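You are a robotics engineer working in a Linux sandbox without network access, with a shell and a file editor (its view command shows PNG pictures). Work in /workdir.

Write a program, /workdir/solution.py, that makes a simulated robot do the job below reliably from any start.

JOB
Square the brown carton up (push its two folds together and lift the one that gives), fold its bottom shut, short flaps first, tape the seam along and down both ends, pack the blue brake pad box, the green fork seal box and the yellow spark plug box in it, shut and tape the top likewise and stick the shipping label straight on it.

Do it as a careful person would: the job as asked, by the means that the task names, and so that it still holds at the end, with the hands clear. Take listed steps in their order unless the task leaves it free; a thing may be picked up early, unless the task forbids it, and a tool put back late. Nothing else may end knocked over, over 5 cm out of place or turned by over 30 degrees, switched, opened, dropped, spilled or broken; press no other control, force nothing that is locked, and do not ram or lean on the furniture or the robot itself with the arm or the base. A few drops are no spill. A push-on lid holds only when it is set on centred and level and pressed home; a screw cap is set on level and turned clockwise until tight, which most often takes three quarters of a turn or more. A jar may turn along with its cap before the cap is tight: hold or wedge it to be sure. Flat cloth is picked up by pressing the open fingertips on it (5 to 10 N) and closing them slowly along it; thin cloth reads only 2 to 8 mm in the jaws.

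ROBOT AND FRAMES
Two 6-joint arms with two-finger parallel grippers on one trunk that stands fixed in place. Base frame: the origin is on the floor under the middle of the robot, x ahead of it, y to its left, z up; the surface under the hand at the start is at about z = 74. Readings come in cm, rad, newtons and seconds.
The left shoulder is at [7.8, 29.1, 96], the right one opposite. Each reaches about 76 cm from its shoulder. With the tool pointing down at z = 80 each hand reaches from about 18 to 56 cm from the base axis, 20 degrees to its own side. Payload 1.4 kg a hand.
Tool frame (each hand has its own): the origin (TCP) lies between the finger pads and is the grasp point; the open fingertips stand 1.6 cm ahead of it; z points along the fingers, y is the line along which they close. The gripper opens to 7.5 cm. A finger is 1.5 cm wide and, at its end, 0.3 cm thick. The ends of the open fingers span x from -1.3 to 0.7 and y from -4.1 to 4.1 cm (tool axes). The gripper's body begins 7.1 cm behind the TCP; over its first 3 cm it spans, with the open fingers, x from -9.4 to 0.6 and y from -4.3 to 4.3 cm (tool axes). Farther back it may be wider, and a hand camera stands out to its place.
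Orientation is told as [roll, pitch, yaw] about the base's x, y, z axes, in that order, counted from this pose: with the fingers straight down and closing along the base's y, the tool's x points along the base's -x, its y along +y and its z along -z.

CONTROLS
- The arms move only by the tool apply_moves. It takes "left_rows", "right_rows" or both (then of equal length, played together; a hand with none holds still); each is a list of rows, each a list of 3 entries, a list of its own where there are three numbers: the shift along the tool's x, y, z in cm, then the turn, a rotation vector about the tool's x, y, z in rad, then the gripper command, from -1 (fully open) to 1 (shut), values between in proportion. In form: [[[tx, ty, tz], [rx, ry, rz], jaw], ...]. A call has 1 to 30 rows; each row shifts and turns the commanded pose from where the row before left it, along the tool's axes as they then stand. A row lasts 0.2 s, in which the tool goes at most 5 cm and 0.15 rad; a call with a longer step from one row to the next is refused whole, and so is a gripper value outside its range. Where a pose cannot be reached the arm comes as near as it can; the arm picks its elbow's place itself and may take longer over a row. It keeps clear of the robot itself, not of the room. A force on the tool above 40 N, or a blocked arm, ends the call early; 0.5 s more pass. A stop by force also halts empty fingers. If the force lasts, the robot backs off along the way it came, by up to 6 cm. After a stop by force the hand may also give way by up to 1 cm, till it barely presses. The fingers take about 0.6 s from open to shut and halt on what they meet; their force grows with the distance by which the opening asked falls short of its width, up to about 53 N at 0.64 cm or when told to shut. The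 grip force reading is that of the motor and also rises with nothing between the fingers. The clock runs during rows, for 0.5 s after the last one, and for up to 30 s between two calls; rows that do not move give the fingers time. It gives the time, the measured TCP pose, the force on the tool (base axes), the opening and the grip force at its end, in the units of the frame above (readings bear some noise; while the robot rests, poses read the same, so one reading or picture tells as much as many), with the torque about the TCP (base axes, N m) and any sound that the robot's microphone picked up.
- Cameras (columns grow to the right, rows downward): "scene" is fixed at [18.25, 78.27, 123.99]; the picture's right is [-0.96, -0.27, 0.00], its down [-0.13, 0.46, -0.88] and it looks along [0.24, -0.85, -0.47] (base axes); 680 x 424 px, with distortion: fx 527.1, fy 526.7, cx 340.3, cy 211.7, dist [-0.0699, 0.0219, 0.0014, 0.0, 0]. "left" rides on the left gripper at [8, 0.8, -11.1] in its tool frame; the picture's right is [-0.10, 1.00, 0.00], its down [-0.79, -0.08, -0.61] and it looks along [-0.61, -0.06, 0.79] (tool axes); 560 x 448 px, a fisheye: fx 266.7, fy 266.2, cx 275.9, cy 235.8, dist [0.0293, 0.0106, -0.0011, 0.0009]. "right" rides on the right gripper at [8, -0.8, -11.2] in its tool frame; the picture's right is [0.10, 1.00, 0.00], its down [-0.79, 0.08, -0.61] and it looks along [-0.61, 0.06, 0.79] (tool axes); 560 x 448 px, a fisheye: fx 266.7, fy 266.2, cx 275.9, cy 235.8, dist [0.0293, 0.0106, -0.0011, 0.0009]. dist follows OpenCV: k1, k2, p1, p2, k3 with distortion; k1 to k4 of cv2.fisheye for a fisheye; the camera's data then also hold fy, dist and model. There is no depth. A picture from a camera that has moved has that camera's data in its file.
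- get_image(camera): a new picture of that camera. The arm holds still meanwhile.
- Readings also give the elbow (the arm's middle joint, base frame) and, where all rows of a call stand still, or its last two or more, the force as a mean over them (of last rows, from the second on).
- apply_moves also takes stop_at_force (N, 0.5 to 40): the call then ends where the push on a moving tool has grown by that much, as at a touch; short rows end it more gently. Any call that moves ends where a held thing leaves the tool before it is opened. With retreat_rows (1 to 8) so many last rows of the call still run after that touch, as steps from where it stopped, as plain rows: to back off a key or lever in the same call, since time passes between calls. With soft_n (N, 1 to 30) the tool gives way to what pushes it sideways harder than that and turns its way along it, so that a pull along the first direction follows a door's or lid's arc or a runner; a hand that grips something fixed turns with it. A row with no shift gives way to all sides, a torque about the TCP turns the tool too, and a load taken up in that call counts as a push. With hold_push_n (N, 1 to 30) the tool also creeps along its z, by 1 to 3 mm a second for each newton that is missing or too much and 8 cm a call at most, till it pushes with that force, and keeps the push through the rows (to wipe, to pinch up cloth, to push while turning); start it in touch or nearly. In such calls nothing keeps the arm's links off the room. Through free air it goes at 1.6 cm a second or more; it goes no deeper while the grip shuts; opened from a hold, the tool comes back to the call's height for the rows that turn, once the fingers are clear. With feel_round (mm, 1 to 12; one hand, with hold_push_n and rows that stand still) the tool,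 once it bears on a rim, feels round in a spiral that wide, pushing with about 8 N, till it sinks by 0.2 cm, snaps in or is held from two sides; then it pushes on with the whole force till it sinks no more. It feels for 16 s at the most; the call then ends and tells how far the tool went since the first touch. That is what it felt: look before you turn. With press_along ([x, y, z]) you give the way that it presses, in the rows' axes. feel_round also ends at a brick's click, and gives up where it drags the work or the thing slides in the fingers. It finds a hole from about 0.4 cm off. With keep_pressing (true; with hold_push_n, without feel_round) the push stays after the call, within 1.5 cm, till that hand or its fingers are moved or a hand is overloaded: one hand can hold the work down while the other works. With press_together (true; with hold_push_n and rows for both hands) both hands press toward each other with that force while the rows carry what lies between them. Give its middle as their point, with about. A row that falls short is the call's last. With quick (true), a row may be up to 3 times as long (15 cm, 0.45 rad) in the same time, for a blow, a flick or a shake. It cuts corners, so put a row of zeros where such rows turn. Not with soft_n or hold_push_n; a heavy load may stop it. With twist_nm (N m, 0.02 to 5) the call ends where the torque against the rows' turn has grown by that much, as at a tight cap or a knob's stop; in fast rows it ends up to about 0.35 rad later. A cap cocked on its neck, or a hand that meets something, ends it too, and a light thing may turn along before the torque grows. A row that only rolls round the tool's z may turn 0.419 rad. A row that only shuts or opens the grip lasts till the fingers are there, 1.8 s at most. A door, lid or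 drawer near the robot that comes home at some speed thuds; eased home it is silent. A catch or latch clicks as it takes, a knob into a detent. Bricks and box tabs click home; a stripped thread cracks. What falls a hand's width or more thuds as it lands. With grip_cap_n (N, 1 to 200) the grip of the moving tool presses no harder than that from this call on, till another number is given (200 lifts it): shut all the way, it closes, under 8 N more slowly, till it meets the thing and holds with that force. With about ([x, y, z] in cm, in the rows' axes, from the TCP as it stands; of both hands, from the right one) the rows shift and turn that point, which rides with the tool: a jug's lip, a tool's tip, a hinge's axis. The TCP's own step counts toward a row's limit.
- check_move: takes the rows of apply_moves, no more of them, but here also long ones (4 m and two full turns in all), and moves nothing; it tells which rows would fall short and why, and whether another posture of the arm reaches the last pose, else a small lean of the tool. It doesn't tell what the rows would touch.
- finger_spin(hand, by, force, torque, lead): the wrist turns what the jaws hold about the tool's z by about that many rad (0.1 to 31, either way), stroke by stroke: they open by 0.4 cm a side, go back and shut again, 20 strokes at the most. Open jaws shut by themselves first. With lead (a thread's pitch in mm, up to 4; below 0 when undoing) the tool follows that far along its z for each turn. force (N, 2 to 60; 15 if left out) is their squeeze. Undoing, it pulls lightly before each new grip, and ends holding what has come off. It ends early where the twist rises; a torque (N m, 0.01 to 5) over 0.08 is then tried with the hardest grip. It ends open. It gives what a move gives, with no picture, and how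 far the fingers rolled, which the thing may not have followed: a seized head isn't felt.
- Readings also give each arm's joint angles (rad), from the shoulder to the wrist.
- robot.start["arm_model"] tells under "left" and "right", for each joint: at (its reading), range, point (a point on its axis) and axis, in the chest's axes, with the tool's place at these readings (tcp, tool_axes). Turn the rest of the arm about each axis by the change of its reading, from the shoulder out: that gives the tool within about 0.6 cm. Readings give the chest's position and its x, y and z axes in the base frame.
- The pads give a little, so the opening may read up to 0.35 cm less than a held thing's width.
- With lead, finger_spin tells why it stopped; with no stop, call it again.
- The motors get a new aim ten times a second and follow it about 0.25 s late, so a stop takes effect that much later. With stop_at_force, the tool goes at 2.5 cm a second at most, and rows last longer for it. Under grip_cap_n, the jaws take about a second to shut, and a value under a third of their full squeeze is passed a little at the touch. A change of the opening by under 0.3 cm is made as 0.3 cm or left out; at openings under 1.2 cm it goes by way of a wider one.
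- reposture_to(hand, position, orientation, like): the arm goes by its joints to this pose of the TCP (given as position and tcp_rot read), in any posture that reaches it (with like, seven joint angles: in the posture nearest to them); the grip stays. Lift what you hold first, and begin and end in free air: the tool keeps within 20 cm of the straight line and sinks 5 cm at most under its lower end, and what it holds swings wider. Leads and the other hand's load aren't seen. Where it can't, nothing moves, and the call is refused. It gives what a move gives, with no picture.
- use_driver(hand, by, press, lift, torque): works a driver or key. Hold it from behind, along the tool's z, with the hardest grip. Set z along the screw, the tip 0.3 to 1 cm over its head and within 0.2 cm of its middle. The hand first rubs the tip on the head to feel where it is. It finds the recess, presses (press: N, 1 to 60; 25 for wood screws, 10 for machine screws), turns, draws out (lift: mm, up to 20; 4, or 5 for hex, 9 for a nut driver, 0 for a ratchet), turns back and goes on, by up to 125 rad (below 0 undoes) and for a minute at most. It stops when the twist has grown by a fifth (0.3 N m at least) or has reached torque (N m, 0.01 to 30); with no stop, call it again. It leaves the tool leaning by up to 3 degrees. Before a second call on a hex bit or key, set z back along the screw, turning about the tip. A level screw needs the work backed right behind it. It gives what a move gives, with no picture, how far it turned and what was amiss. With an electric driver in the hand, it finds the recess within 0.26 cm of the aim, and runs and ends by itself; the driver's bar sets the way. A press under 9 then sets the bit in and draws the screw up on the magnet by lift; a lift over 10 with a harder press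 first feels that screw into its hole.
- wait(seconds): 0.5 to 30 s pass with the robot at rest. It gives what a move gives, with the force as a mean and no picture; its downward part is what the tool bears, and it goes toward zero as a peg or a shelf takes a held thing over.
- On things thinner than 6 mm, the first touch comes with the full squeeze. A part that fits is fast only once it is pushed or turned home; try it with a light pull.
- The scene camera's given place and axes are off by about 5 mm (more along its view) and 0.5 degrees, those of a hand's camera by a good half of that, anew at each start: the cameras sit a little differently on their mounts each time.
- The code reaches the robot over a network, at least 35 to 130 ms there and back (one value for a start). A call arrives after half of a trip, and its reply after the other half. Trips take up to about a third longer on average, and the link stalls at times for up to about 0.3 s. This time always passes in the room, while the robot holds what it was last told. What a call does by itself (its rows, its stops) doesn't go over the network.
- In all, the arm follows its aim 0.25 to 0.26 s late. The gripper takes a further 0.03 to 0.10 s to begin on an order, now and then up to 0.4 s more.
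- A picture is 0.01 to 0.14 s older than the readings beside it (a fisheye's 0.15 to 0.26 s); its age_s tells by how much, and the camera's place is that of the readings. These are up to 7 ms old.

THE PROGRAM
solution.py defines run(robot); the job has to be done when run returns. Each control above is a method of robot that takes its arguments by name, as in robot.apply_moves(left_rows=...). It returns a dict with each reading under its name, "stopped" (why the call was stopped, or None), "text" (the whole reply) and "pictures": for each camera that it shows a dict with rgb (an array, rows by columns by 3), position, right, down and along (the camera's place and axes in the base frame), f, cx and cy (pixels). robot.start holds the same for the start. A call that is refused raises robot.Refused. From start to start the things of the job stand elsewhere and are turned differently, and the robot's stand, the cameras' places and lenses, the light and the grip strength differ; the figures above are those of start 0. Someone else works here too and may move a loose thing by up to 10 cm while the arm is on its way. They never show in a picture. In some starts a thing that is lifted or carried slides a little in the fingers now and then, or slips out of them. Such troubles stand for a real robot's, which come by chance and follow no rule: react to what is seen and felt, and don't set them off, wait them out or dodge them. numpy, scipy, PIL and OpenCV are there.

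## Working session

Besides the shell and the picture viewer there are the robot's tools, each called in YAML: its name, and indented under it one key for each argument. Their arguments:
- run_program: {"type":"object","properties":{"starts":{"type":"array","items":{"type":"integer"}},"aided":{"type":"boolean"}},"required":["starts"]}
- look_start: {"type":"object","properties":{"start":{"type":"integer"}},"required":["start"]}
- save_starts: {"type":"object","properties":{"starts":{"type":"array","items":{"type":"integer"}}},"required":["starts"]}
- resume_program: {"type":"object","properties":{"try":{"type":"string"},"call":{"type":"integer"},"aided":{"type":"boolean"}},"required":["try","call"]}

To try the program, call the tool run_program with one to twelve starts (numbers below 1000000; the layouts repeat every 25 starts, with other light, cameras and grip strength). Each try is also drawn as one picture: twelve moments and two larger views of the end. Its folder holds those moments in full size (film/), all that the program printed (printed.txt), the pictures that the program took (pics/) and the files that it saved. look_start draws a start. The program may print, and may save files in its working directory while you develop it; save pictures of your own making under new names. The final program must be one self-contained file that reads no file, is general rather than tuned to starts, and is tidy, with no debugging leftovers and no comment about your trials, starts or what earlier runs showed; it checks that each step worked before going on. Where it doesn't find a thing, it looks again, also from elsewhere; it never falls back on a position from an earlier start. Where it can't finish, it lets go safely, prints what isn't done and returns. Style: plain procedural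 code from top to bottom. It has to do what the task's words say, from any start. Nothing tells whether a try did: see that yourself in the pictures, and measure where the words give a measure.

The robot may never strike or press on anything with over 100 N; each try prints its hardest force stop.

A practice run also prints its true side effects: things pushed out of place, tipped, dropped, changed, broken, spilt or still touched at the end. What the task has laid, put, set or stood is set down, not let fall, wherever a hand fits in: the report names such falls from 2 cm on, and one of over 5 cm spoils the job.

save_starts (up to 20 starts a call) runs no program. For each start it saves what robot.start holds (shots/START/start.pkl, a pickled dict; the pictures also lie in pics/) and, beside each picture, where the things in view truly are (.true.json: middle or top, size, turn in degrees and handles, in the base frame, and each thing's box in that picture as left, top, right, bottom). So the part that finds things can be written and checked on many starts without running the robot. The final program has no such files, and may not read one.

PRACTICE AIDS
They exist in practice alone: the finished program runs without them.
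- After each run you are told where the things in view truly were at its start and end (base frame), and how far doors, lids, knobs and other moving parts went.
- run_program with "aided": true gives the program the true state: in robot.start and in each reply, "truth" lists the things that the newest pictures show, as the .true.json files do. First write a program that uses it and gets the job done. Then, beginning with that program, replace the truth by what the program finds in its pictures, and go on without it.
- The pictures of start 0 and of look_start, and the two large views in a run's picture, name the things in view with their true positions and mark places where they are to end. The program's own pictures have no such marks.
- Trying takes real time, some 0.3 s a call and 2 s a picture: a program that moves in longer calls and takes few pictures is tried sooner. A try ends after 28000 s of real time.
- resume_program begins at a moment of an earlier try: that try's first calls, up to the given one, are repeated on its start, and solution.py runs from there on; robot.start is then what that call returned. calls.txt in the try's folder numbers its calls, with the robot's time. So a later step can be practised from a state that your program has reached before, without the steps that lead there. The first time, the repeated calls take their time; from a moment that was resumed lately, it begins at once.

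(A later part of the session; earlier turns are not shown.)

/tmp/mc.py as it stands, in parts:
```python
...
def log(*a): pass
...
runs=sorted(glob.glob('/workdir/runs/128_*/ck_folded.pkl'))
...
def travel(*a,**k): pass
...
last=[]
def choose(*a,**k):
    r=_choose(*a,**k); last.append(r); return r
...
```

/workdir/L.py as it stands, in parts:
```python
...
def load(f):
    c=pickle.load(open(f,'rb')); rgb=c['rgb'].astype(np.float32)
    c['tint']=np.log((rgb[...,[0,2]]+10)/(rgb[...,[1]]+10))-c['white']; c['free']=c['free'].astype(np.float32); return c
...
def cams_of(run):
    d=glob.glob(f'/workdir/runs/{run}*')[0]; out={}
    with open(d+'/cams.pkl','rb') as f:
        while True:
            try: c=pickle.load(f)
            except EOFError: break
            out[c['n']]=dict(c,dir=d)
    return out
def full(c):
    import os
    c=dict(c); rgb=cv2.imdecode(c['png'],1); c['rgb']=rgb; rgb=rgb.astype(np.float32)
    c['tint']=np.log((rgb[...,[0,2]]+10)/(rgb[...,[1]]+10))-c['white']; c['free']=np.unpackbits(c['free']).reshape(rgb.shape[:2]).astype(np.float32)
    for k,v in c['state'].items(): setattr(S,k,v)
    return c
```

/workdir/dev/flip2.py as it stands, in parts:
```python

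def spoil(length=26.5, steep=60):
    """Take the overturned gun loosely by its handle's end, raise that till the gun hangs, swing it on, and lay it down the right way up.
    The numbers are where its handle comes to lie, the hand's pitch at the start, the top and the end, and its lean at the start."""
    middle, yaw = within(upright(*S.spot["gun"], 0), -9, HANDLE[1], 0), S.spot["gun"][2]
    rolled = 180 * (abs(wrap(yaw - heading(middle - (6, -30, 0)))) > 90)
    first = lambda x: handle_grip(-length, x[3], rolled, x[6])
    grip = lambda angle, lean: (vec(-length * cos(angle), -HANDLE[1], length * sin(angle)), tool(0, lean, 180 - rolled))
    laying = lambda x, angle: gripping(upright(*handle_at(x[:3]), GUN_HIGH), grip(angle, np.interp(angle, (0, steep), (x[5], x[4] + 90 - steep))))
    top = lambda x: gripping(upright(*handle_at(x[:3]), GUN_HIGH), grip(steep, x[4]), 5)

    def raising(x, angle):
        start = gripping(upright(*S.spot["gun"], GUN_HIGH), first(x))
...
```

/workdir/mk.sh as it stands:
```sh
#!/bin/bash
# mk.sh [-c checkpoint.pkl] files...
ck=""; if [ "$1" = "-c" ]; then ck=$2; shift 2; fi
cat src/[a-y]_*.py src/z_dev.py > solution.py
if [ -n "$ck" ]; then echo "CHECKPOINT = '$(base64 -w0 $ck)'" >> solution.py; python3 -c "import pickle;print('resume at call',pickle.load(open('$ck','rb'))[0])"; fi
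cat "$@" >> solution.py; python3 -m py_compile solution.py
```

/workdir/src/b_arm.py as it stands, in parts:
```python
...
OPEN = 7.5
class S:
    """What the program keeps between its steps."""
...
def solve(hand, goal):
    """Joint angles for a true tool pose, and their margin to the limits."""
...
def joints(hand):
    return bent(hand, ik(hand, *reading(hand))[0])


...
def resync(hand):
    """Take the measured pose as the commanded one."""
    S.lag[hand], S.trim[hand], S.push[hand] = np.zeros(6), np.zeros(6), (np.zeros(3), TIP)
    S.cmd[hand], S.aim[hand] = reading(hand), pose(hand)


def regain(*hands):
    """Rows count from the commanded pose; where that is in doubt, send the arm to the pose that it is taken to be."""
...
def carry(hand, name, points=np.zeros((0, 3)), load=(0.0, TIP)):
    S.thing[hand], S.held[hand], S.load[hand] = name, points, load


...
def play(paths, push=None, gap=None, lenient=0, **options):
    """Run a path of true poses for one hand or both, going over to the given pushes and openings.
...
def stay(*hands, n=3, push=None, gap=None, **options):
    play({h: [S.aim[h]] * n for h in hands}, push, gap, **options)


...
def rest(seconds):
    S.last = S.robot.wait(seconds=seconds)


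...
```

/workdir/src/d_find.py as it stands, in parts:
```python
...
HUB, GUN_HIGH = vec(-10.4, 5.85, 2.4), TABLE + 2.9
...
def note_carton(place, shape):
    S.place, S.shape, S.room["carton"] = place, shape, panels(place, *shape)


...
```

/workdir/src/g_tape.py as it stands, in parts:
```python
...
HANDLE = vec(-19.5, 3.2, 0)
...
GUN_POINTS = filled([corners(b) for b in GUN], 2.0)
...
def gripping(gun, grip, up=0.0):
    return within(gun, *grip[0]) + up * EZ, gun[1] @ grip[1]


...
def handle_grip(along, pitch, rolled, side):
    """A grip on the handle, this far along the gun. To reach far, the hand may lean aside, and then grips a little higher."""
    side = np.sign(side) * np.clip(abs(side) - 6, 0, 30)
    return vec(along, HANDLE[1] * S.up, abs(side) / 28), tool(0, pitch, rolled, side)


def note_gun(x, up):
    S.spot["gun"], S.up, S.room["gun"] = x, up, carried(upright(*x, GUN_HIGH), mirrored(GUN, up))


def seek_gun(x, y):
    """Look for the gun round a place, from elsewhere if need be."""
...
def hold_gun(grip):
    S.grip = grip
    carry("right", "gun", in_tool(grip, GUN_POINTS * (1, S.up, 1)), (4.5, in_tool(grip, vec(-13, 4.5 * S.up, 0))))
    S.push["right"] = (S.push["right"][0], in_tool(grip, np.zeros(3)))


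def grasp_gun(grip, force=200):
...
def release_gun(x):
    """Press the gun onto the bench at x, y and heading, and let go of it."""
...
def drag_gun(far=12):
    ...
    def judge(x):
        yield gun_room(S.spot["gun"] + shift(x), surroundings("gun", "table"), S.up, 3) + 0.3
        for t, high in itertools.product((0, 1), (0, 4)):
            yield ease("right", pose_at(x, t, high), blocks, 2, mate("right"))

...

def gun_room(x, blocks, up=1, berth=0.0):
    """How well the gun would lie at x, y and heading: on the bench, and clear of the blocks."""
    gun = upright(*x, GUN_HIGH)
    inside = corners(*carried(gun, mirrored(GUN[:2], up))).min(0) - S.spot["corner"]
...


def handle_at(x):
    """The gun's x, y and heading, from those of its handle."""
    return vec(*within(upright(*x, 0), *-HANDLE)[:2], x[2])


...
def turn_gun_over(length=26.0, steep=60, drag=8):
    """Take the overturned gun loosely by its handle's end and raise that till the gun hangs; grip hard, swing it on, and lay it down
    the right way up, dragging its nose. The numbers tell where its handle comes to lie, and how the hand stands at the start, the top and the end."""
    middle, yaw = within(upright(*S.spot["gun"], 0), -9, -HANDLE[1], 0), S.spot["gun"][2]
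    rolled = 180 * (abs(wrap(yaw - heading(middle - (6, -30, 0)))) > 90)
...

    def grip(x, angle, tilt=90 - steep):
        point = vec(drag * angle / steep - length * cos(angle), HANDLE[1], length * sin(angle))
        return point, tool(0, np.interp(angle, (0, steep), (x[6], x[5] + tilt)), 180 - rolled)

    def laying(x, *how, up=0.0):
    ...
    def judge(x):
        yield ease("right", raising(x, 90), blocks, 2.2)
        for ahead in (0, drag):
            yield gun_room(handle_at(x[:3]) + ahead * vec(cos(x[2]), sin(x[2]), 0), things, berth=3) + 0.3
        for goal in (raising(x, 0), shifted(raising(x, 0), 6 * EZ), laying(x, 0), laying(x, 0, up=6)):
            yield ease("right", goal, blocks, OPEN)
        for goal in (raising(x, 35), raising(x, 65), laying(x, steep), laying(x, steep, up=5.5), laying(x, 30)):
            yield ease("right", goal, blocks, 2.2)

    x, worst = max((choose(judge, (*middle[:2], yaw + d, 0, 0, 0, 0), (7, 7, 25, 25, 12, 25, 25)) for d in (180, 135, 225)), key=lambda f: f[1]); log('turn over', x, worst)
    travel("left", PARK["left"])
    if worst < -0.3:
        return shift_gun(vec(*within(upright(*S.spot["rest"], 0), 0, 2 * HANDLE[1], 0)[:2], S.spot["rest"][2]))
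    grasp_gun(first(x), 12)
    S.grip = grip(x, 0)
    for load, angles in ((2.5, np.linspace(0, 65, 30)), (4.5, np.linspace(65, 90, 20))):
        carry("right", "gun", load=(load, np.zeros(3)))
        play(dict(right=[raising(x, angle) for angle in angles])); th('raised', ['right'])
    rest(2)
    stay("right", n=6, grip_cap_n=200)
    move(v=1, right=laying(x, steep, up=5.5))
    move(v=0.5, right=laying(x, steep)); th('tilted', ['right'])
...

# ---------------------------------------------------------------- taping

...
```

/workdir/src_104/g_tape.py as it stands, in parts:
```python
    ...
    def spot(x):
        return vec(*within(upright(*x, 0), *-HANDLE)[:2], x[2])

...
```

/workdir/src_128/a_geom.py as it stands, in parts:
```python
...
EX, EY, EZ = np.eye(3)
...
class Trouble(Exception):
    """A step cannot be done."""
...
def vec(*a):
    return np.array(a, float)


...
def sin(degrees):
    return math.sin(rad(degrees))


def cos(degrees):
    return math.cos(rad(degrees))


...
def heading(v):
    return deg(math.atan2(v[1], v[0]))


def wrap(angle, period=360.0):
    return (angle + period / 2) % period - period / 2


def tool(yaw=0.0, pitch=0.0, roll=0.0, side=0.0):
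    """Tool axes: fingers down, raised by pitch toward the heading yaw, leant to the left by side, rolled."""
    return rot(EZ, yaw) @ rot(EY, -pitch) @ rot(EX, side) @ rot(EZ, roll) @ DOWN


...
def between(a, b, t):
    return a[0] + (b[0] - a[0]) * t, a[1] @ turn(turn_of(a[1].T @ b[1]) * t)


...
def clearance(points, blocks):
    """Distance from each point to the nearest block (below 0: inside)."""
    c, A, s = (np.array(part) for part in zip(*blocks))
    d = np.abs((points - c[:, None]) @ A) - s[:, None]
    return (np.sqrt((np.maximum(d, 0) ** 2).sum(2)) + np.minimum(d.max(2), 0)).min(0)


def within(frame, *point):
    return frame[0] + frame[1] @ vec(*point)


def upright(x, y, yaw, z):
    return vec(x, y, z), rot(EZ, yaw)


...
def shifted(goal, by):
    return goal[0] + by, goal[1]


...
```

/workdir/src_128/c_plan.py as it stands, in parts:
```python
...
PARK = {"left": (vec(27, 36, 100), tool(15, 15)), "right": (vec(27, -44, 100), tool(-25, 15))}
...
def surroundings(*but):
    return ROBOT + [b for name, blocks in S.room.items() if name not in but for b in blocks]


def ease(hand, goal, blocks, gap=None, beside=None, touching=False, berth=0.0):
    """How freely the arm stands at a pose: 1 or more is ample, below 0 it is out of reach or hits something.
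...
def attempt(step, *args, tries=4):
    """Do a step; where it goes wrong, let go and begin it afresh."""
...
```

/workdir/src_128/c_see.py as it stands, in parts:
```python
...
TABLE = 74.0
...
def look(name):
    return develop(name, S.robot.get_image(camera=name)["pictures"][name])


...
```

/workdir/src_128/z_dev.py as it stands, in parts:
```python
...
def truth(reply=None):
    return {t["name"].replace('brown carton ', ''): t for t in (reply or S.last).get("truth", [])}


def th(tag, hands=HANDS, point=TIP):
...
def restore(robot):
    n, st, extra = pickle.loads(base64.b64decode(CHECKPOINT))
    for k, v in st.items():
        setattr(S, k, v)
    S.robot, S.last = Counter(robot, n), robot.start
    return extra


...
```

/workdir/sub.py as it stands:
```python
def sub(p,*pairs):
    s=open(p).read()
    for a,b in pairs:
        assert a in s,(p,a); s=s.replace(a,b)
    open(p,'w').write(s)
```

```bash
cd /workdir; for r in 121 122 123; do echo $r; grep -a "turn the gun\|^raised\|^tilted\|^laid\|^hangs\|^put\|^gun -\?1\|!!\|TROUBLE\|FAILED" runs/${r}_start307/log.txt | sed 's/\[[-0-9., ]*\] -\?[0-9.]* [0-9]* [a-z]*=.* R\[/R[/' | cut -c1-130 | sed -n '1,22p' | tail -13; done; diff <(sed -n '/^def turn_gun_over/,/^# ---/p' runs/122_start307/solution.py) <(sed -n '/^def turn_gun_over/,/^# ---/p' runs/123_start307/solution.py) | cut -c1-170 | tail -30
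```

```text
121
gun 1 [ 51.07 -29.03  79.37] 0.77 0.36 0.0
gun -1 [  42.6   -74.07 -100.68] 0.77 0.65 0.22
decide turn the gun over [ 40.2  -57.42  30.56   7.23  37.05  -2.82  19.44] 0.61
raised #389 R[ 45.1 -52.  100.1] e[-0.3 -0.  -0.6] F[-5  4 -6] g2.2 d1.6/3
hangs  #392 R[ 46.2 -54.1 103.3] e[-0.1 -0.3 -0.2] F[ 4 -4 -3] g2.2 d3.5/6
tilted #396 R[ 46.8 -54.   98.5] e[-0.  -0.4 -0.5] F[ 0  1 -2] g2.2 d2.3/8
   !! 399 ['0.4/0', '17.5/43'] stopped in row 13 (right hand): the held thing left the tool; the commanded pose is now the measure
TROUBLE a move was stopped in row 13 (right hand): the held thing left the tool; the commanded pose is now the measured one
gun 1 [ 24.23 -55.25  35.  ] 0.35 0.0 0.0
gun -1 [ -13.12  -81.4  -145.  ] 0.35 0.0 0.0
gun 1 [ 27.38 -20.73 145.99] 0.51 0.56 0.0
gun -1 [ 65.52 -46.45 -33.98] 0.51 0.98 0.44
decide turn the gun over [ 55.77 -39.49 219.86   4.07 -73.37 -24.18  -1.21] -0.57
122
gun 1 [ 51.28 -29.79  78.77] 0.83 0.58 0.0
gun -1 [  42.31  -74.91 -101.24] 0.83 0.76 0.05
gun 1 [ 51.06 -29.06  79.32] 0.77 0.36 0.0
gun -1 [  42.55  -74.06 -100.74] 0.77 0.65 0.22
decide turn the gun over [ 40.43 -55.73  32.04   7.44  35.86  14.38  19.06] 0.62
raised #385 R[ 45.2 -50.9 100.2] e[-0.3 -0.  -0.5] F[-3  4 -6] g2.2 d1.5/3
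hangs  #388 R[ 46.3 -52.2 103.2] e[-0.1 -0.2 -0.2] F[ 3 -4 -3] g2.2 d3.4/6
tilted #392 R[ 46.9 -52.   98.6] e[-0.  -0.4 -0.4] F[ 0 -1 -3] g2.2 d2.2/7
laid   #395 R[ 43.9 -54.   97.8] e[ 0.3 -0.2  1.7] F[-2  3  0] g2.2 d0.9/3
   !! 397 ['0.3/1', '0.4/1'] stopped in row 7 (right hand): the held thing left the tool; the commanded pose is now the measured o
FAILED a move was stopped in row 7 (right hand): the held thing left the tool; the commanded pose is now the measured one
123
laid   #400 R[ 45.5 -48.6  93.8] e[0.5 0.2 1.4] F[-4  4  1] g2.2 d1.8/4
laid   #402 R[ 41.2 -52.8  87.4] e[ 0.6 -0.   0.9] F[ 0 -1  3] g2.2 d2.1/4
laid   #404 R[ 37.1 -56.5  76.8] e[0.8 0.3 0.6] F[0 0 1] g2.2 d2.0/4
put    #406 R[ 36.7 -56.7  75.5] e[0.7 0.2 0.2] F[0 1 0] g2.2 d1.9/4
gun 1 [ 59.1  -41.68  41.23] 0.79 0.77 0.96
TROUBLE the carton has moved
put    #434 R[ 40.4 -68.7  75.2] e[-0.1 -0.1 -0.1] F[0 1 1] g2.2 d1.7/2
gun 1 [ 59.95 -63.12  25.21] 0.8 0.7 0.96
   !! 473 ['7.9/13', '3.4/5'] heard: rip, rip
   !! 476 ['7.9/13', '0.4/0'] heard: rip, rip, rip
   !! 480 ['0.7/1', '0.9/1'] heard: rip, rip, rip
   !! 490 ['8.4/15', '3.1/5'] heard: rip, rip
   !! 493 ['8.4/15', '1.9/5'] heard: snap
<     S.grip = grip(0, x[5])
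<     carry("right", "gun", load=(2.5, np.zeros(3)))
<     play(dict(right=[raising(x, angle) for angle in np.linspace(0, 65, 30)])); th('raised', ['right']); shot('scene', 'raised')
<     carry("right", "gun", load=(4.5, np.zeros(3)))
<     play(dict(right=[raising(x, angle) for angle in np.linspace(65, 90, 20)]))
<     rest(2); th('hangs', ['right']); shot('scene', 'hangs')
---
>     S.grip = grip(x, 0)
>     for load, angles in ((2.5, np.linspace(0, 65, 30)), (4.5, np.linspace(65, 90, 20))):
>         carry("right", "gun", load=(load, np.zeros(3)))
>         play(dict(right=[raising(x, angle) for angle in angles])); th('raised', ['right'])
>     rest(2)
80,83c89,92
<     move(v=1, right=shifted(laying(x, steep), 5 * EZ))
<     move(v=0.5, right=laying(x, steep)); th('tilted', ['right']); shot('scene', 'tilted')
<     carry("right", "gun", load=(2.5, np.zeros(3)))
<     stay("right", n=6, grip_cap_n=12)
---
>     move(v=1, right=laying(x, steep, up=5.5))
>     move(v=0.5, right=laying(x, steep)); th('tilted', ['right'])
>     carry("right", "gun", load=(0.5, np.zeros(3)))
>     shot('scene', 'tilted')
85c94
<         play(dict(right=[laying(x, angle) for angle in np.linspace(a, b, 7)])); th('laid', ['right']); shot('scene', f'l{k}')
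---
>         play(dict(right=[laying(x, angle) for angle in np.linspace(a, b, 11)])); th('laid', ['right']); shot('scene', f'l{k}')
93c102
<         locate_gun()
---
>         attempt(tape, 5.8, tries=2)
```

```bash
cd /workdir; cat > /tmp/ed.py <<'EOF'
from sub import sub
sub('src/g_tape.py',
('up=1, berth=0.0):','up=1, spare=0.0):'),
('''    return min(*(inside[:2] / 2), (clearance(gun[0] + GUN_POINTS * (1, up, 1) @ gun[1].T, blocks).min() - berth) / 4)''','''    free = clearance(gun[0] + GUN_POINTS * (1, up, 1) @ gun[1].T, blocks).min()
    return min(min(*inside[:2] / 2, free / 4) + spare, free - 1)'''),
('things, berth=3) + 0.3','things, spare=0.3)'),
('S.up, 3) + 0.3','S.up, 0.5)'),
('tilt=90 - steep','tilt=48'),
)
EOF
PYTHONPATH=. python3 /tmp/ed.py; cat > /tmp/scan.py <<'EOF'
exec(open('/tmp/mc.py').read().split('t0=time.time()')[0])
def shift_gun(*a): raise Done
for f in runs[int(sys.argv[1])::2][:5]:
    n,st,_=pickle.load(open(f,'rb'))
    for k,v in st.items(): setattr(S,k,v)
    S.last={'left_finger_gap':7.5,'right_finger_gap':7.5}; S.aim['left']=PARK['left']
    note_carton(upright(*S.spot['work'],TABLE),S.shape); r=S.spot['rest']; c=within(upright(*r,0),-12,4,0); row=[]
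    for yaw in (-135,-100,-65,-30,20,60,100):
        x=vec(*within(upright(*c[:2],yaw,0),12,4,0)[:2],yaw); note_gun(x,-1); room=gun_room(x,surroundings('gun','table'),-1)
        try: turn_gun_over()
        except Done: pass
        row.append('%d: %.1f/%.1f'%(yaw,room,max(l[1] for l in last[-3:])))
    print(f[22:30],r.round(),S.spot['corner'][:2].round(),*row,flush=True)
EOF
(python3 /tmp/scan.py 0 > /tmp/mc1.txt 2>&1 &) ; python3 /tmp/scan.py 1 > /tmp/mc2.txt 2>&1; sleep 10; cat /tmp/mc1.txt /tmp/mc2.txt
```

```text
t402/ck_ [ 58. -68.  18.] [ 37. -85.] -135: -0.7/-0.7 -100: 0.1/-0.7 -65: 0.2/0.5 -30: 0.8/-1.4 20: 1.9/-0.4 60: 1.8/1.0 100: 0.5/1.0
t406/ck_ [ 57. -74.   9.] [ 38. -90.] -135: -1.8/-1.2 -100: -0.9/-0.7 -65: -0.9/-0.5 -30: -0.2/0.5 20: 0.8/-0.8 60: 0.8/-0.7 100: -0.6/0.4
t408/ck_ [ 55. -68.  21.] [ 32. -85.] -135: 0.4/0.2 -100: 1.3/1.0 -65: 1.3/-0.5 -30: 2.0/0.4 20: 3.0/-0.3 60: 2.9/0.8 100: 1.6/1.0
t411/ck_ [ 51. -67.  26.] [ 28. -85.] -135: -0.1/1.0 -100: 0.7/0.5 -65: 0.8/1.0 -30: 1.5/1.0 20: 2.5/0.6 60: 2.4/1.0 100: 1.1/1.0
t414/ck_ [ 59. -67.  19.] [ 37. -83.] -135: -0.3/-1.0 -100: 0.6/-0.8 -65: 0.7/0.7 -30: 1.3/-1.6 20: 2.4/-0.7 60: 2.3/1.0 100: 1.0/1.0
t404/ck_ [ 59. -68.  17.] [ 38. -84.] -135: -1.1/-1.1 -100: -0.2/-1.0 -65: -0.1/-0.0 -30: 0.5/-1.0 20: 1.5/-0.9 60: 1.5/1.0 100: 0.1/0.9
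t407/ck_ [ 61. -62.  25.] [ 38. -80.] -135: -0.0/1.0 -100: 0.8/-1.0 -65: 0.9/0.3 -30: 1.6/-0.9 20: 2.6/-0.9 60: 2.5/0.3 100: 1.2/1.0
t410/ck_ [ 54. -68.  21.] [ 31. -85.] -135: 0.2/-0.3 -100: 1.0/-1.0 -65: 1.1/0.0 -30: 1.7/1.0 20: 2.8/0.5 60: 2.7/1.0 100: 1.4/1.0
t412/ck_ [ 57. -56.  22.] [ 32. -70.] -135: -0.0/1.0 -100: -0.5/0.3 -65: 0.6/-0.7 -30: 1.7/1.0 20: 2.5/-0.3 60: 1.0/-0.6 100: 1.1/1.0
t415/ck_ [ 60. -57.  29.] [ 38. -75.] -135: 0.2/1.0 -100: 1.0/-0.8 -65: 1.0/0.7 -30: 1.7/-0.5 20: 2.8/-0.3 60: 1.7/1.0 100: 1.4/1.0
```

```bash
cd /workdir; cat > /tmp/ed.py <<'EOF'
from sub import sub
sub('src/g_tape.py',
('''        return shift_gun(vec(*within(upright(*S.spot["rest"], 0), 0, 2 * HANDLE[1], 0)[:2], S.spot["rest"][2]))
''','''        free = within(upright(*S.spot["rest"], 0), -12, 4, 0)[:2]
        return shift_gun(*(vec(*within(upright(*free, a, 0), 12, 4, 0)[:2], a) for a in (95, 65)))
'''),
('''    the right way up, dragging its nose. The numbers tell where its handle comes to lie, and how the hand stands at the start, the top and the end."""''',
'''    the right way up, dragging its nose. The numbers tell where its handle comes to lie, and how the hand stands at the start, the top
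    and the end. Where there is no room for that, shift the gun instead."""'''))
EOF
PYTHONPATH=. python3 /tmp/ed.py;  (python3 /tmp/mc.py 1 > /tmp/mc1.txt 2>&1 &) ; python3 /tmp/mc.py 2 > /tmp/mc2.txt 2>&1; sleep 10; cat /tmp/mc1.txt /tmp/mc2.txt | sed 's/.*\[\(.*\)\] /\1 /' | sort | uniq -c; grep -hv " ok$" /tmp/mc1.txt /tmp/mc2.txt | head; cat > dev/drag2.py <<'EOF'

def gl(tag):
    log(tag, S.spot['gun'], S.up, [(t['centre'], t['yaw'], t['tilt']) for k, t in truth().items() if 'gun' in k or 'tape' in k][:2])

def run(robot):
    restore(robot)
    try:
        seek_gun(39, -60); gl('e')
        attempt(move_gun, S.spot['rest']); gl('i')
    except Trouble as t:
        log('FAILED', t)
EOF
./mk.sh -c runs/132_start414/ck_spoilt.pkl dev/drag2.py
```

```text
     12  ok
      1 'drag' ok
      2 'drag' there is no room to drag the tape gun nearer
      4 'drag', 'drag' there is no room to drag the tape gun nearer
      3 'drag', 'drag', 'drag' there is no room to drag the tape gun nearer
      1 'drag', 'drag', 'drag', 'drag' there is no room to drag the tape gun nearer
      1 'drag', 'drag', 'drag', 'drag', 'drag' there is no room to drag the tape gun nearer
      3 'drag', 'drag', 'put' ok
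      5 'drag', 'put' ok
      4 'drag', 'put', 'turn', 'put' ok
      2 'drag', 'turn', 'put' ok
     75 'put' ok
      2 'put', 'turn' ok
     37 'put', 'turn', 'put' ok
      7 'turn' ok
     34 'turn', 'put' ok
start406 -1 [ 61. -56.] 279 ['drag', 'drag', 'drag'] there is no room to drag the tape gun nearer
start404 1 [ 55. -52.] 218 ['drag', 'drag'] there is no room to drag the tape gun nearer
start404 1 [ 61. -67.] 221 ['drag', 'drag', 'drag', 'drag'] there is no room to drag the tape gun nearer
start406 -1 [ 55. -55.] 284 ['drag'] there is no room to drag the tape gun nearer
start404 1 [ 56. -61.] 195 ['drag', 'drag'] there is no room to drag the tape gun nearer
start404 1 [ 58. -65.] 216 ['drag', 'drag', 'drag'] there is no room to drag the tape gun nearer
start406 -1 [ 61. -64.] 321 ['drag', 'drag', 'drag', 'drag', 'drag'] there is no room to drag the tape gun nearer
start407 1 [ 54. -47.] 232 ['drag'] there is no room to drag the tape gun nearer
start406 -1 [ 57. -60.] 351 ['drag', 'drag'] there is no room to drag the tape gun nearer
start404 -1 [ 58. -58.] 292 ['drag', 'drag', 'drag'] there is no room to drag the tape gun nearer
resume at call 163
```

resume_program:
  try: "132_start414"
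  call: 163
  aided: true

```text
start 414: the program ran to its end; ended at 442 s after 59 calls; force stops 0; side effects: pc gun is still touched; picture: runs/135_start414/film.png
truly, at the start (base frame, cm): brown carton middle [52.3, -20.9, 74.2], turned -93.0 degrees; blue brake pad box middle [51.0, 21.0, 75.8], turned -7.0 degrees; brown carton inside top [47.9, -20.7, 81.8], turned -93.0 degrees; green fork seal box middle [48.8, 6.3, 75.7], turned -8.0 degrees; yellow spark plug box middle [50.4, 13.5, 75.7], turned -6.0 degrees; shipping label middle [65.0, 8.0, 81.5], turned -86.0 degrees; brown carton left bottom flap middle [44.0, -16.9, 74.8], turned to 0.0 degrees (shut 90.0, open 0.0); brown carton front bottom flap middle [43.4, -20.4, 74.2], turned to 0.0 degrees (shut 90.0, open 0.0); brown carton left wall middle [52.5, -17.4, 74.8], turned to 2.0 degrees (shut 90.0, open 0.0); brown carton back bottom flap middle [42.6, -35.4, 75.1], turned to 0.0 degrees (shut 90.0, open 0.0); brown carton back wall middle [51.5, -35.9, 75.1], turned to 178.0 degrees (shut 90.0, open 0.0); brown carton left top flap middle [61.0, -17.8, 74.8], turned to 0.0 degrees (shut 90.0, open 0.0); brown carton front top flap middle [61.2, -21.4, 74.2], turned to 0.0 degrees (shut 90.0, open 0.0); orange spares tray middle [50.0, 13.6, 74.7], turned -97.0 degrees; brown carton back top flap middle [60.4, -36.3, 75.1], turned to 0.0 degrees (shut 90.0, open 0.0)
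truly, at the end (base frame, cm): brown carton middle [52.3, -20.9, 74.2], turned -93.0 degrees; blue brake pad box middle [51.0, 21.0, 75.8], turned -7.0 degrees; brown carton inside top [47.9, -20.6, 81.9], turned -93.0 degrees; green fork seal box middle [48.8, 6.3, 75.7], turned -8.0 degrees; yellow spark plug box middle [50.4, 13.5, 75.7], turned -6.0 degrees; shipping label middle [65.0, 8.0, 81.5], turned -86.0 degrees; red tape gun middle [40.5, -86.1, 83.0], turned -114.0 degrees; orange spares tray middle [50.0, 13.6, 74.7], turned -97.0 degrees
truly, parts that move: brown carton left bottom flap turns from 90 (shut) to 0 (open) degrees: 0 at the start, 0 to 0 on the way, 0 at the end; brown carton front bottom flap turns from 90 (shut) to 0 (open) degrees: 0 at the start, 0 to 0 on the way, -0 at the end; brown carton left wall turns from 90 (shut) to 0 (open) degrees: 2 at the start, 2 to 2 on the way, 2 at the end; brown carton back bottom flap turns from 90 (shut) to 0 (open) degrees: 0 at the start, 0 to 0.5 on the way, 0.4 at the end; brown carton back wall turns from 90 (shut) to 0 (open) degrees: 178 at the start, 178 to 178 on the way, 178 at the end; brown carton left top flap turns from 90 (shut) to 0 (open) degrees: 0 at the start, 0 to 0 on the way, 0 at the end; brown carton front top flap turns from 90 (shut) to 0 (open) degrees: 0 at the start, 0 to 0 on the way, -0 at the end; brown carton back top flap turns from 90 (shut) to 0 (open) degrees: 0 at the start, 0 to 0 on the way, 0 at the end
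```

```bash
cd /workdir; cut -c1-170 runs/$(ls runs | tail -1)/log.txt | sed 's/\[52.3, -20.9, 74.2\] -93.0 0//' | head -60
```

```text
gun 1 [ 50.85 -30.12  77.15] 0.66 0.44 0.0
gun -1 [  41.26  -74.38 -101.57] 0.66 0.82 0.15
e [  41.26  -74.38 -101.57] -1 [([38.8, -60.2, 76.9], -103.0, 180)]
== move_gun
gun 1 [ 50.91 -30.18  77.04] 0.74 0.44 0.0
gun -1 [  41.22  -74.42 -101.73] 0.74 0.81 0.15
turn over [ 38.89 -55.31  42.82  11.03  17.36  28.52  17.9 ] -0.9346035616486177
take 0 [-52.55  -0.01  31.75] -1.89343777938059
take 180 [-31.48   0.54   0.39] -2.3100829947832544
take 0 [-12.4   -0.11 -11.49] 0.3936704954849557
gun again [-0.64 -0.21 -1.51] 1.0
gun    #179 [52.3, -20.9, 74.6] -93.0 2 rw=2 R[ 41.6 -53.8  77.9] e[-0.2  0.9 -0.6] F[-3  4  1] g2.2 d1.9/5
put    #184  rw=2 R[ 42.5 -73.8  77.6] e[-0.4 -0.3  2.1] F[-1  2 11] g2.2 d4.5/3
gun 1 [ 53.54 -55.09  69.77] 0.76 0.43 0.0
gun -1 [ 47.66 -53.46  68.91] 0.76 0.65 0.13
turn over [ 40.82 -58.31 323.45 -44.17 -14.77  52.65  12.39] 1.0
gun again [0.59 1.56 0.03] 0.375
raised #203   R[ 48.3 -72.3  99.5] e[-0.3  0.2 -1.9] F[ 0  0 -6] g2.2 d5.9/9
raised #204   R[ 53.8 -68.  103.8] e[ 0.2 -0.2 -0.3] F[ 1 -2 -4] g2.2 d5.8/9
tilted #208   R[ 54.  -67.7  99. ] e[ 0.3  0.2 -0.9] F[ 1  1 -2] g2.2 d5.3/11
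   !! 209 ['0.1/1', '24.4/58'] stopped in row 30 (right hand): the arm was blocked; the commanded pose is now the measured one
regain left True 0.0/0
regain right True 0.1/0
TROUBLE a move was stopped in row 30 (right hand): the arm was blocked; the commanded pose is now the measured one
== move_gun
   !! 212 ['0.0/0', '18.3/34'] stopped in row 23 (right hand): the arm was blocked; the commanded pose is now the measured one
regain left True 0.0/0
regain right True 0.2/0
TROUBLE a move was stopped in row 23 (right hand): the arm was blocked; the commanded pose is now the measured one
== move_gun
   !! 216 ['0.7/1', '19.3/37'] stopped in row 8 (right hand): the arm was blocked; the commanded pose is now the measured one
regain left True 0.0/0
regain right True 0.3/1
TROUBLE a move was stopped in row 8 (right hand): the arm was blocked; the commanded pose is now the measured one
== move_gun
   !! 220 ['0.4/0', '19.4/37'] stopped in row 8 (right hand): the arm was blocked; the commanded pose is now the measured one
regain left True 0.0/0
regain right True 0.2/0
TROUBLE a move was stopped in row 8 (right hand): the arm was blocked; the commanded pose is now the measured one
FAILED a move was stopped in row 8 (right hand): the arm was blocked; the commanded pose is now the measured one
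```

```bash
cd /workdir; cat > dev/drag3.py <<'EOF'

def run(robot):
    restore(robot); S.up = -1
    x = vec(40.82, -58.31, 323.45, -44.17, -14.77, 52.65, 12.39); length, steep, drag, rolled = 26, 60, 8, 180
    def grip(x, angle, tilt=48):
        point = vec(drag * angle / steep - length * cos(angle), HANDLE[1], length * sin(angle))
        return point, tool(0, np.interp(angle, (0, steep), (x[6], x[5] + tilt)), 180 - rolled)
    def laying(x, *how, up=0.0):
        return gripping(upright(*handle_at(x[:3]), GUN_HIGH), grip(x, *how), up)
    resync('right'); S.gap['right'] = 0; S.lost.add('right'); regain('right')
    carry("right", "gun", load=(0.5, np.zeros(3)))
    def rep(a):
        look('right'); look('scene'); th(str(a), ['right']); log('     ', np.degrees(solve('right', S.aim['right'])[0]).round(), np.degrees(joints('right')).round(), [(t['centre'], t['yaw'], t['tilt']) for k, t in truth().items() if 'gun' in k])
    rep(60)
    try:
      for a in range(60, 10, -8):
        play(dict(right=[laying(x, angle) for angle in np.linspace(a, a - 8, 6)])); rep(a - 8)
    except Trouble: pass
EOF
./mk.sh -c runs/132_start414/ck_spoilt.pkl dev/drag3.py
```

```text
resume at call 163
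```

resume_program:
  try: "135_start414"
  call: 208
  aided: true

```text
start 414: the program ran to its end; ended at 427 s after 15 calls; force stops 0; side effects: pc gun is still touched; picture: runs/136_start414/film.png
truly, at the start (base frame, cm): brown carton middle [52.3, -20.9, 74.2], turned -93.0 degrees; blue brake pad box middle [51.0, 21.0, 75.8], turned -7.0 degrees; brown carton inside top [47.9, -20.7, 81.8], turned -93.0 degrees; green fork seal box middle [48.8, 6.3, 75.7], turned -8.0 degrees; yellow spark plug box middle [50.4, 13.5, 75.7], turned -6.0 degrees; shipping label middle [65.0, 8.0, 81.5], turned -86.0 degrees; brown carton left bottom flap middle [44.0, -16.9, 74.8], turned to 0.0 degrees (shut 90.0, open 0.0); brown carton front bottom flap middle [43.4, -20.4, 74.2], turned to 0.0 degrees (shut 90.0, open 0.0); brown carton left wall middle [52.5, -17.4, 74.8], turned to 2.0 degrees (shut 90.0, open 0.0); brown carton back bottom flap middle [42.6, -35.4, 75.1], turned to 0.0 degrees (shut 90.0, open 0.0); brown carton back wall middle [51.5, -35.9, 75.1], turned to 178.0 degrees (shut 90.0, open 0.0); brown carton left top flap middle [61.0, -17.8, 74.8], turned to 0.0 degrees (shut 90.0, open 0.0); brown carton front top flap middle [61.2, -21.4, 74.2], turned to 0.0 degrees (shut 90.0, open 0.0); orange spares tray middle [50.0, 13.6, 74.7], turned -97.0 degrees; brown carton back top flap middle [60.4, -36.3, 75.1], turned to 0.0 degrees (shut 90.0, open 0.0)
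truly, at the end (base frame, cm): brown carton middle [52.3, -20.9, 74.2], turned -93.0 degrees; blue brake pad box middle [51.0, 21.0, 75.8], turned -7.0 degrees; brown carton inside top [47.9, -20.6, 81.9], turned -93.0 degrees; green fork seal box middle [48.8, 6.3, 75.7], turned -8.0 degrees; yellow spark plug box middle [50.4, 13.5, 75.7], turned -6.0 degrees; shipping label middle [65.0, 8.0, 81.5], turned -86.0 degrees; red tape gun middle [50.2, -65.1, 88.7], turned -48.0 degrees; brown carton back bottom flap middle [42.6, -35.4, 75.1], turned to 0.4 degrees (shut 90.0, open 0.0); brown carton back wall middle [51.5, -35.9, 75.1], turned to 178.0 degrees (shut 90.0, open 0.0); brown carton back top flap middle [60.4, -36.3, 75.1], turned to 0.0 degrees (shut 90.0, open 0.0); orange spares tray middle [50.0, 13.6, 74.7], turned -97.0 degrees
truly, parts that move: brown carton left bottom flap turns from 90 (shut) to 0 (open) degrees: 0 at the start, 0 to 0 on the way, 0 at the end; brown carton front bottom flap turns from 90 (shut) to 0 (open) degrees: 0 at the start, 0 to 0 on the way, -0 at the end; brown carton left wall turns from 90 (shut) to 0 (open) degrees: 2 at the start, 2 to 2 on the way, 2 at the end; brown carton back bottom flap turns from 90 (shut) to 0 (open) degrees: 0 at the start, 0 to 0.5 on the way, 0.4 at the end; brown carton back wall turns from 90 (shut) to 0 (open) degrees: 178 at the start, 178 to 178 on the way, 178 at the end; brown carton left top flap turns from 90 (shut) to 0 (open) degrees: 0 at the start, 0 to 0 on the way, 0 at the end; brown carton front top flap turns from 90 (shut) to 0 (open) degrees: 0 at the start, 0 to 0 on the way, -0 at the end; brown carton back top flap turns from 90 (shut) to 0 (open) degrees: 0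 at the start, 0 to 0 on the way, 0 at the end
```

```bash
cd /workdir; cut -c1-170 runs/$(ls runs | tail -1)/log.txt | sed 's/\[52.3, -20.9, 74.2\] -93.0 0//' | head -60; cat > /tmp/v.py <<'EOF'
exec(open('/workdir/L.py').read())
import sys
C=cams_of(sys.argv[1]); R=[full(c)['rgb'][:,:,::-1] for c in C.values() if c['name']=='right'][:4]; Sc=[full(c)['rgb'][:,:,::-1] for c in C.values() if c['name']=='scene'][:4]
cv2.imwrite('v/a.png',np.vstack([np.hstack([cv2.resize(i,(400,320)) for i in R]),np.hstack([cv2.resize(i[40:240,200:450],(400,320),interpolation=cv2.INTER_CUBIC) for i in Sc])]))
EOF
python3 /tmp/v.py $(ls runs | tail -1)
```

```text
regain right True 2.6/5
60     #166   R[ 53.8 -67.5  96.6] e[-0.2  0.2 -2.8] F[ 0  1 -2] g2.2 d2.6/5
      [-39.  36. 113. -67.  88.  -3.] [-39.  37. 114. -63.  88.  -3.] [([59.9, -70.6, 87.9], -36.0, 57)]
52     #169   R[ 50.7 -65.5  97.4] e[ 0.2 -0.1 -0.2] F[ 3 -2 -4] g2.2 d1.3/1
      [-39.  26. 122. -56.  88.  -3.] [-39.  27. 122. -56.  88.  -4.] [([56.1, -68.3, 88.2], -39.0, 61)]
44     #172   R[ 48.2 -64.1  98.1] e[ 0.7 -0.8  3.3] F[ 4 -2  0] g2.2 d2.9/6
      [-39.  18. 127. -41.  88.  -4.] [-39.  18. 126. -45.  88.  -5.] [([52.8, -66.5, 88.5], -42.0, 67)]
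36     #175   R[ 46.7 -63.   98.5] e[ 2.  -1.9  6.8] F[ 4 -2  3] g2.2 d6.6/13
      [-40.  14. 128. -26.  88.  -4.] [-39.  12. 126. -35.  89.  -6.] [([50.7, -65.2, 88.7], -46.0, 71)]
   !! 176 ['0.1/1', '10.5/21'] stopped in row 6 (right hand): the arm was blocked; the commanded pose is now the measured one
regain left True 0.0/0
regain right True 0.1/0
```

View /workdir/v/a.png

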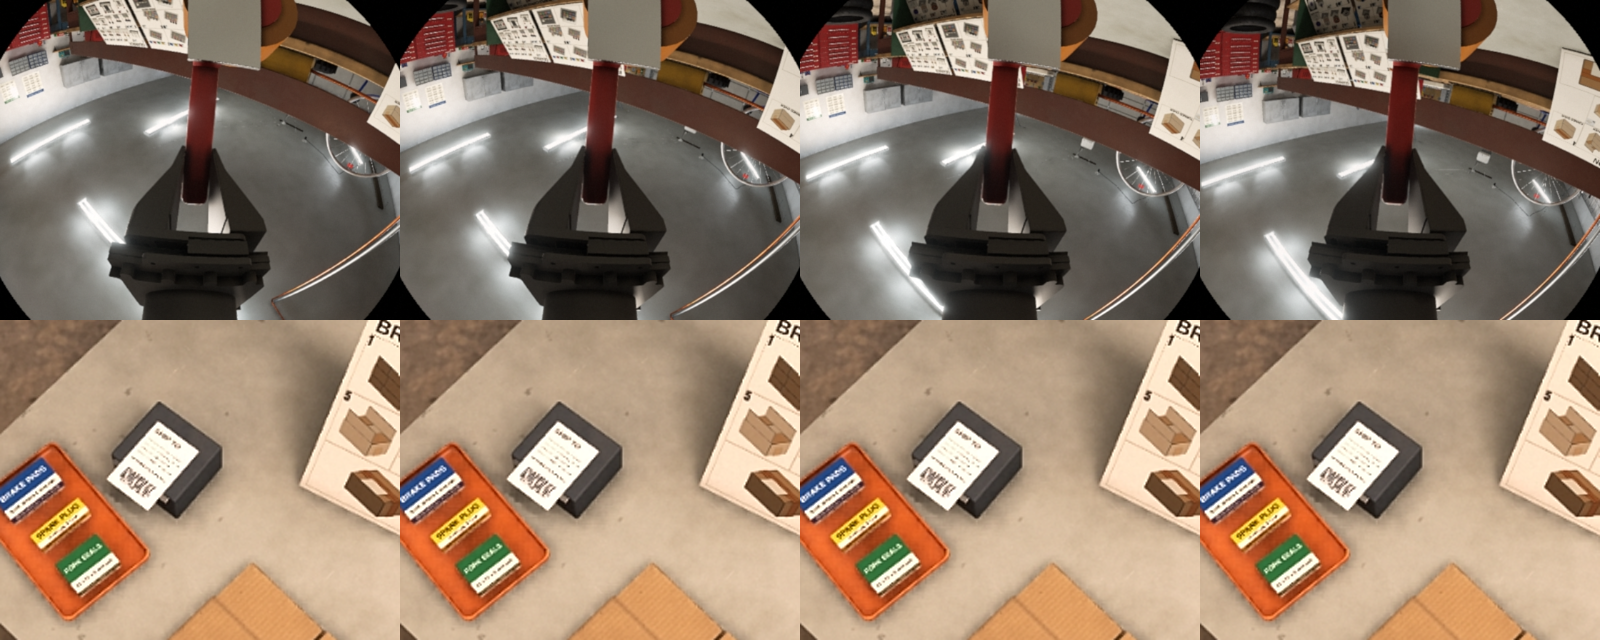

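```bash
cd /workdir; cat > /tmp/ed.py <<'EOF'
s=open('src/g_tape.py').read()
a=s.index('def turn_gun_over'); b=s.index('# ---------------------------------------------------------------- taping')
s=s[:a]+'''def turn_gun_over(length=26.0, swing=100):
    """Take the overturned gun loosely by its handle's end and raise that till the gun hangs; grip hard, swing it on, and set it down
    the right way up. Where there is no room for that, shift the gun instead.
    The numbers are where the handle comes to lie, the hand's pitch and lean at the start, its pitch at the end, and where the gun hangs."""
    middle, yaw = within(upright(*S.spot["gun"], 0), -9, -HANDLE[1], 0), S.spot["gun"][2]
    rolled = 180 * (abs(wrap(yaw - heading(middle - (6, -30, 0)))) > 90)
    first = lambda x: handle_grip(-length, x[3], rolled, x[4])

    def grip(x, angle):
        point = vec(x[6] * sin(angle) - length, HANDLE[1], length * sin(min(90, 1.15 * angle)))
        return point, tool(0, x[5] - swing * angle / 90, 180 - rolled)

    def laying(x, angle, up=2.0):
        return gripping(upright(*handle_at(x[:3]), GUN_HIGH), grip(x, angle), up)

    def raising(x, angle):
        start, top = gripping(upright(*S.spot["gun"], GUN_HIGH), first(x)), laying(x, 90)
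        p, R = between(start, top, 1 - cos(angle))
        return vec(*p[:2], start[0][2] + (top[0][2] - start[0][2]) * sin(angle)), R

    blocks, things = surroundings("gun"), surroundings("gun", "table")

    def judge(x):
        yield ease("right", laying(x, 90), blocks, 2.2)
        yield gun_room(handle_at(x[:3]), things, spare=0.3)
        for goal in (raising(x, 0), shifted(raising(x, 0), 6 * EZ), laying(x, 0, 0), laying(x, 0, 6)):
            yield ease("right", goal, blocks, OPEN)
        for goal in (raising(x, 35), raising(x, 65), laying(x, 60), laying(x, 30)):
            yield ease("right", goal, blocks, 2.2)

    seeds = [(*middle[:2], yaw + d, 0, 0, 30, 12) for d in (180, 135, 225)]
    x, worst = max((choose(judge, seed, (7, 7, 25, 25, 12, 20, 6)) for seed in seeds), key=lambda f: f[1]); log('turn over', x, worst)
    travel("left", PARK["left"])
    if worst < -0.3:
        free = within(upright(*S.spot["rest"], 0), -12, 4, 0)[:2]
        return shift_gun(*(vec(*within(upright(*free, a, 0), 12, 4, 0)[:2], a) for a in (95, 65)))
    grasp_gun(first(x), 12)
    S.grip, S.up = grip(x, 0), 1
    for load, angles in ((2.5, np.linspace(0, 65, 30)), (4.5, np.linspace(65, 90, 20))):
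        carry("right", "gun", load=(load, np.zeros(3)))
        play(dict(right=[raising(x, angle) for angle in angles])); th('raised', ['right'])
    rest(2)
    stay("right", n=6, grip_cap_n=200)
    hold_gun(S.grip)
    play(dict(right=[laying(x, angle) for angle in np.linspace(90, 0, 45)])); th('laid', ['right'])
    release_gun(handle_at(x[:3]))


'''+s[b:]
open('src/g_tape.py','w').write(s)
EOF
python3 /tmp/ed.py; sed -i 's/for yaw in (-135,-100,-65,-30,20,60,100)/for yaw in (-170,-135,-100,-65,-30,20,60,100,135)/' /tmp/scan.py; (python3 /tmp/scan.py 0 > /tmp/mc1.txt 2>&1 &) ; python3 /tmp/scan.py 1 > /tmp/mc2.txt 2>&1; sleep 10; cat /tmp/mc1.txt /tmp/mc2.txt
```

```text
t402/ck_ [ 58. -68.  18.] [ 37. -85.] -170: -2.2/-1.8 -135: -0.7/-0.0 -100: 0.1/-1.4 -65: 0.2/-0.8 -30: 0.8/-0.2 20: 1.9/-1.8 60: 1.8/-3.1 100: 0.5/-2.5 135: -2.3/-1.3
t406/ck_ [ 57. -74.   9.] [ 38. -90.] -170: -3.3/-1.5 -135: -1.8/-1.1 -100: -0.9/-1.2 -65: -0.9/-2.2 -30: -0.2/-0.9 20: 0.8/-2.8 60: 0.8/-3.0 100: -0.6/-3.4 135: -3.4/-2.0
t408/ck_ [ 55. -68.  21.] [ 32. -85.] -170: -1.1/0.3 -135: 0.4/0.6 -100: 1.3/-0.7 -65: 1.3/-0.8 -30: 2.0/-0.4 20: 3.0/-0.4 60: 2.9/-1.9 100: 1.6/-2.7 135: -1.2/-2.3
t411/ck_ [ 51. -67.  26.] [ 28. -85.] -170: -1.6/-1.8 -135: -0.1/0.2 -100: 0.7/0.6 -65: 0.8/0.1 -30: 1.5/0.7 20: 2.5/0.1 60: 2.4/-1.2 100: 1.1/-2.2 135: -1.7/-2.6
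t414/ck_ [ 59. -67.  19.] [ 37. -83.] -170: -1.8/-1.5 -135: -0.3/-0.7 -100: 0.6/-1.6 -65: 0.7/-0.5 -30: 1.3/-1.4 20: 2.4/-0.8 60: 2.3/-2.8 100: 1.0/-2.8 135: -1.8/-2.6
t404/ck_ [ 59. -68.  17.] [ 38. -84.] -170: -2.6/-1.3 -135: -1.1/-0.8 -100: -0.2/-1.6 -65: -0.1/0.1 -30: 0.5/-1.4 20: 1.5/-0.9 60: 1.5/-3.8 100: 0.1/-3.2 135: -2.7/-1.7
t407/ck_ [ 61. -62.  25.] [ 38. -80.] -170: -1.5/-2.3 -135: -0.0/-0.4 -100: 0.8/-1.1 -65: 0.9/-0.7 -30: 1.6/-0.9 20: 2.6/-0.7 60: 2.5/-2.0 100: 1.2/-2.9 135: -1.6/-3.0
t410/ck_ [ 54. -68.  21.] [ 31. -85.] -170: -1.3/0.3 -135: 0.2/0.6 -100: 1.0/0.5 -65: 1.1/-0.5 -30: 1.7/-1.0 20: 2.8/-0.5 60: 2.7/-1.4 100: 1.4/-2.3 135: -1.4/-2.1
t412/ck_ [ 57. -56.  22.] [ 32. -70.] -170: -0.5/-0.5 -135: -0.0/0.3 -100: -0.5/0.5 -65: 0.6/-0.6 -30: 1.7/-0.8 20: 2.5/-0.7 60: 1.0/-2.0 100: 1.1/-1.8 135: -0.5/-1.3
t415/ck_ [ 60. -57.  29.] [ 38. -75.] -170: -1.3/-1.4 -135: 0.2/0.2 -100: 1.0/-0.6 -65: 1.0/-0.7 -30: 1.7/-0.8 20: 2.8/-0.7 60: 1.7/-1.4 100: 1.4/-2.1 135: -1.4/-1.4
```

```bash
cd /workdir; cat > /tmp/ed.py <<'EOF'
from sub import sub
sub('src/g_tape.py',
('swing=100','swing=60'),
('x[5] - swing * angle / 90','x[5] - swing * max(0, angle / 45 - 1)'),
('''        yield ease("right", laying(x, 90), blocks, 2.2)
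''','''        yield (x[6] - 8) / 3
        yield ease("right", laying(x, 90), blocks, 2.2)
'''),
('laying(x, 60), laying(x, 30))','laying(x, 65), laying(x, 45), laying(x, 20))'),
('0, 0, 30, 12) for d in (180, 135, 225)]','0, 0, 20, 15) for d in (180, 135, 225)]'),
('''    play(dict(right=[laying(x, angle) for angle in np.linspace(90, 0, 45)])); th('laid', ['right'])
''','''    play(dict(right=[laying(x, angle) for angle in np.linspace(90, 40, 25)])); th('swung', ['right'])
    carry("right", "gun", load=(0.5, np.zeros(3)))
    play(dict(right=[laying(x, angle, 1) for angle in np.linspace(40, 0, 30)]), grip_cap_n=30); th('laid', ['right'])
'''),
)
EOF
PYTHONPATH=. python3 /tmp/ed.py; (python3 /tmp/scan.py 0 > /tmp/mc1.txt 2>&1 &) ; python3 /tmp/scan.py 1 > /tmp/mc2.txt 2>&1; sleep 10; cat /tmp/mc1.txt /tmp/mc2.txt | cut -c1-3,35-
```

```text
t405.] -170: -2.2/0.4 -135: -0.7/0.0 -100: 0.1/-0.9 -65: 0.2/0.8 -30: 0.8/0.9 20: 1.9/0.6 60: 1.8/-2.8 100: 0.5/-0.8 135: -2.3/-0.3
t400.] -170: -3.3/-0.8 -135: -1.8/-0.5 -100: -0.9/0.0 -65: -0.9/0.2 -30: -0.2/0.4 20: 0.8/-0.7 60: 0.8/-3.0 100: -0.6/-2.3 135: -3.4/-0.8
t405.] -170: -1.1/0.6 -135: 0.4/0.4 -100: 1.3/1.0 -65: 1.3/1.0 -30: 2.0/1.0 20: 3.0/1.0 60: 2.9/-2.3 100: 1.6/0.1 135: -1.2/0.3
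t415.] -170: -1.6/0.6 -135: -0.1/0.5 -100: 0.7/1.0 -65: 0.8/1.0 -30: 1.5/1.0 20: 2.5/1.0 60: 2.4/-1.8 100: 1.1/-0.1 135: -1.7/-0.1
t413.] -170: -1.8/0.3 -135: -0.3/-0.3 -100: 0.6/-1.4 -65: 0.7/0.9 -30: 1.3/0.7 20: 2.4/0.9 60: 2.3/-2.3 100: 1.0/-2.2 135: -1.8/-0.7
t404.] -170: -2.6/-0.5 -135: -1.1/0.1 -100: -0.2/-0.8 -65: -0.1/0.7 -30: 0.5/0.8 20: 1.5/0.9 60: 1.5/-2.9 100: 0.1/-0.9 135: -2.7/-0.9
t400.] -170: -1.5/-0.1 -135: -0.0/0.1 -100: 0.8/0.1 -65: 0.9/-0.1 -30: 1.6/0.6 20: 2.6/0.9 60: 2.5/-2.1 100: 1.2/-2.2 135: -1.6/-1.4
t415.] -170: -1.3/0.6 -135: 0.2/0.7 -100: 1.0/1.0 -65: 1.1/1.0 -30: 1.7/1.0 20: 2.8/1.0 60: 2.7/-2.3 100: 1.4/-1.1 135: -1.4/0.5
t410.] -170: -0.5/0.7 -135: -0.0/0.4 -100: -0.5/0.8 -65: 0.6/0.7 -30: 1.7/1.0 20: 2.5/1.0 60: 1.0/-1.3 100: 1.1/-0.8 135: -0.5/-0.9
t415.] -170: -1.3/0.5 -135: 0.2/0.3 -100: 1.0/0.1 -65: 1.0/0.7 -30: 1.7/0.9 20: 2.8/-0.9 60: 1.7/-2.5 100: 1.4/-2.3 135: -1.4/-0.8
```

```bash
cd /workdir; cat > /tmp/ed.py <<'EOF'
from sub import sub
sub('src/g_tape.py',
('''        return shift_gun(*(vec(*within(upright(*free, a, 0), 12, 4, 0)[:2], a) for a in (95, 65)))
''','''        goals = (vec(*within(upright(*free, a, 0), 12, 4, 0)[:2], a) for a in (-20, 20, -125, 55))
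        return shift_gun(*(goal for goal in goals if gun_room(goal, things, -1) > -0.5))
'''))
s=open('src/g_tape.py').read()
t=s[s.index('def turn_gun_over'):s.index('# ---------------------------------------------------------------- taping')]
t=t.replace('def turn_gun_over','def spoil').replace('-9, -HANDLE[1]','-9, HANDLE[1]').replace('- length, HANDLE[1]','- length, -HANDLE[1]').replace('grip(x, 0), 1','grip(x, 0), -1').replace('spare=0.3','up=-1, spare=0.3').replace('if worst < -0.3:','if worst < -0.3:\n        raise Trouble("nospoil")')
open('dev/drag2.py','w').write(t+'''
def gl(tag):
    look('right'); log(tag, S.spot['gun'], S.up, [(t['centre'], t['yaw'], t['tilt']) for k, t in truth().items() if 'gun' in k or 'tape' in k][:2])

def run(robot):
    restore(robot)
    try:
        seek_gun(39, -60); gl('e')
        for k in range(3):
            attempt(move_gun, S.spot['rest'] + (0, 0, -15 * k), tries=1); gl('i')
            spoil(); gl('spoilt')
    except Trouble as t:
        log('FAILED', t)
''')
EOF
PYTHONPATH=. python3 /tmp/ed.py; ./mk.sh -c runs/132_start414/ck_spoilt.pkl dev/drag2.py
```

```text
resume at call 163
```

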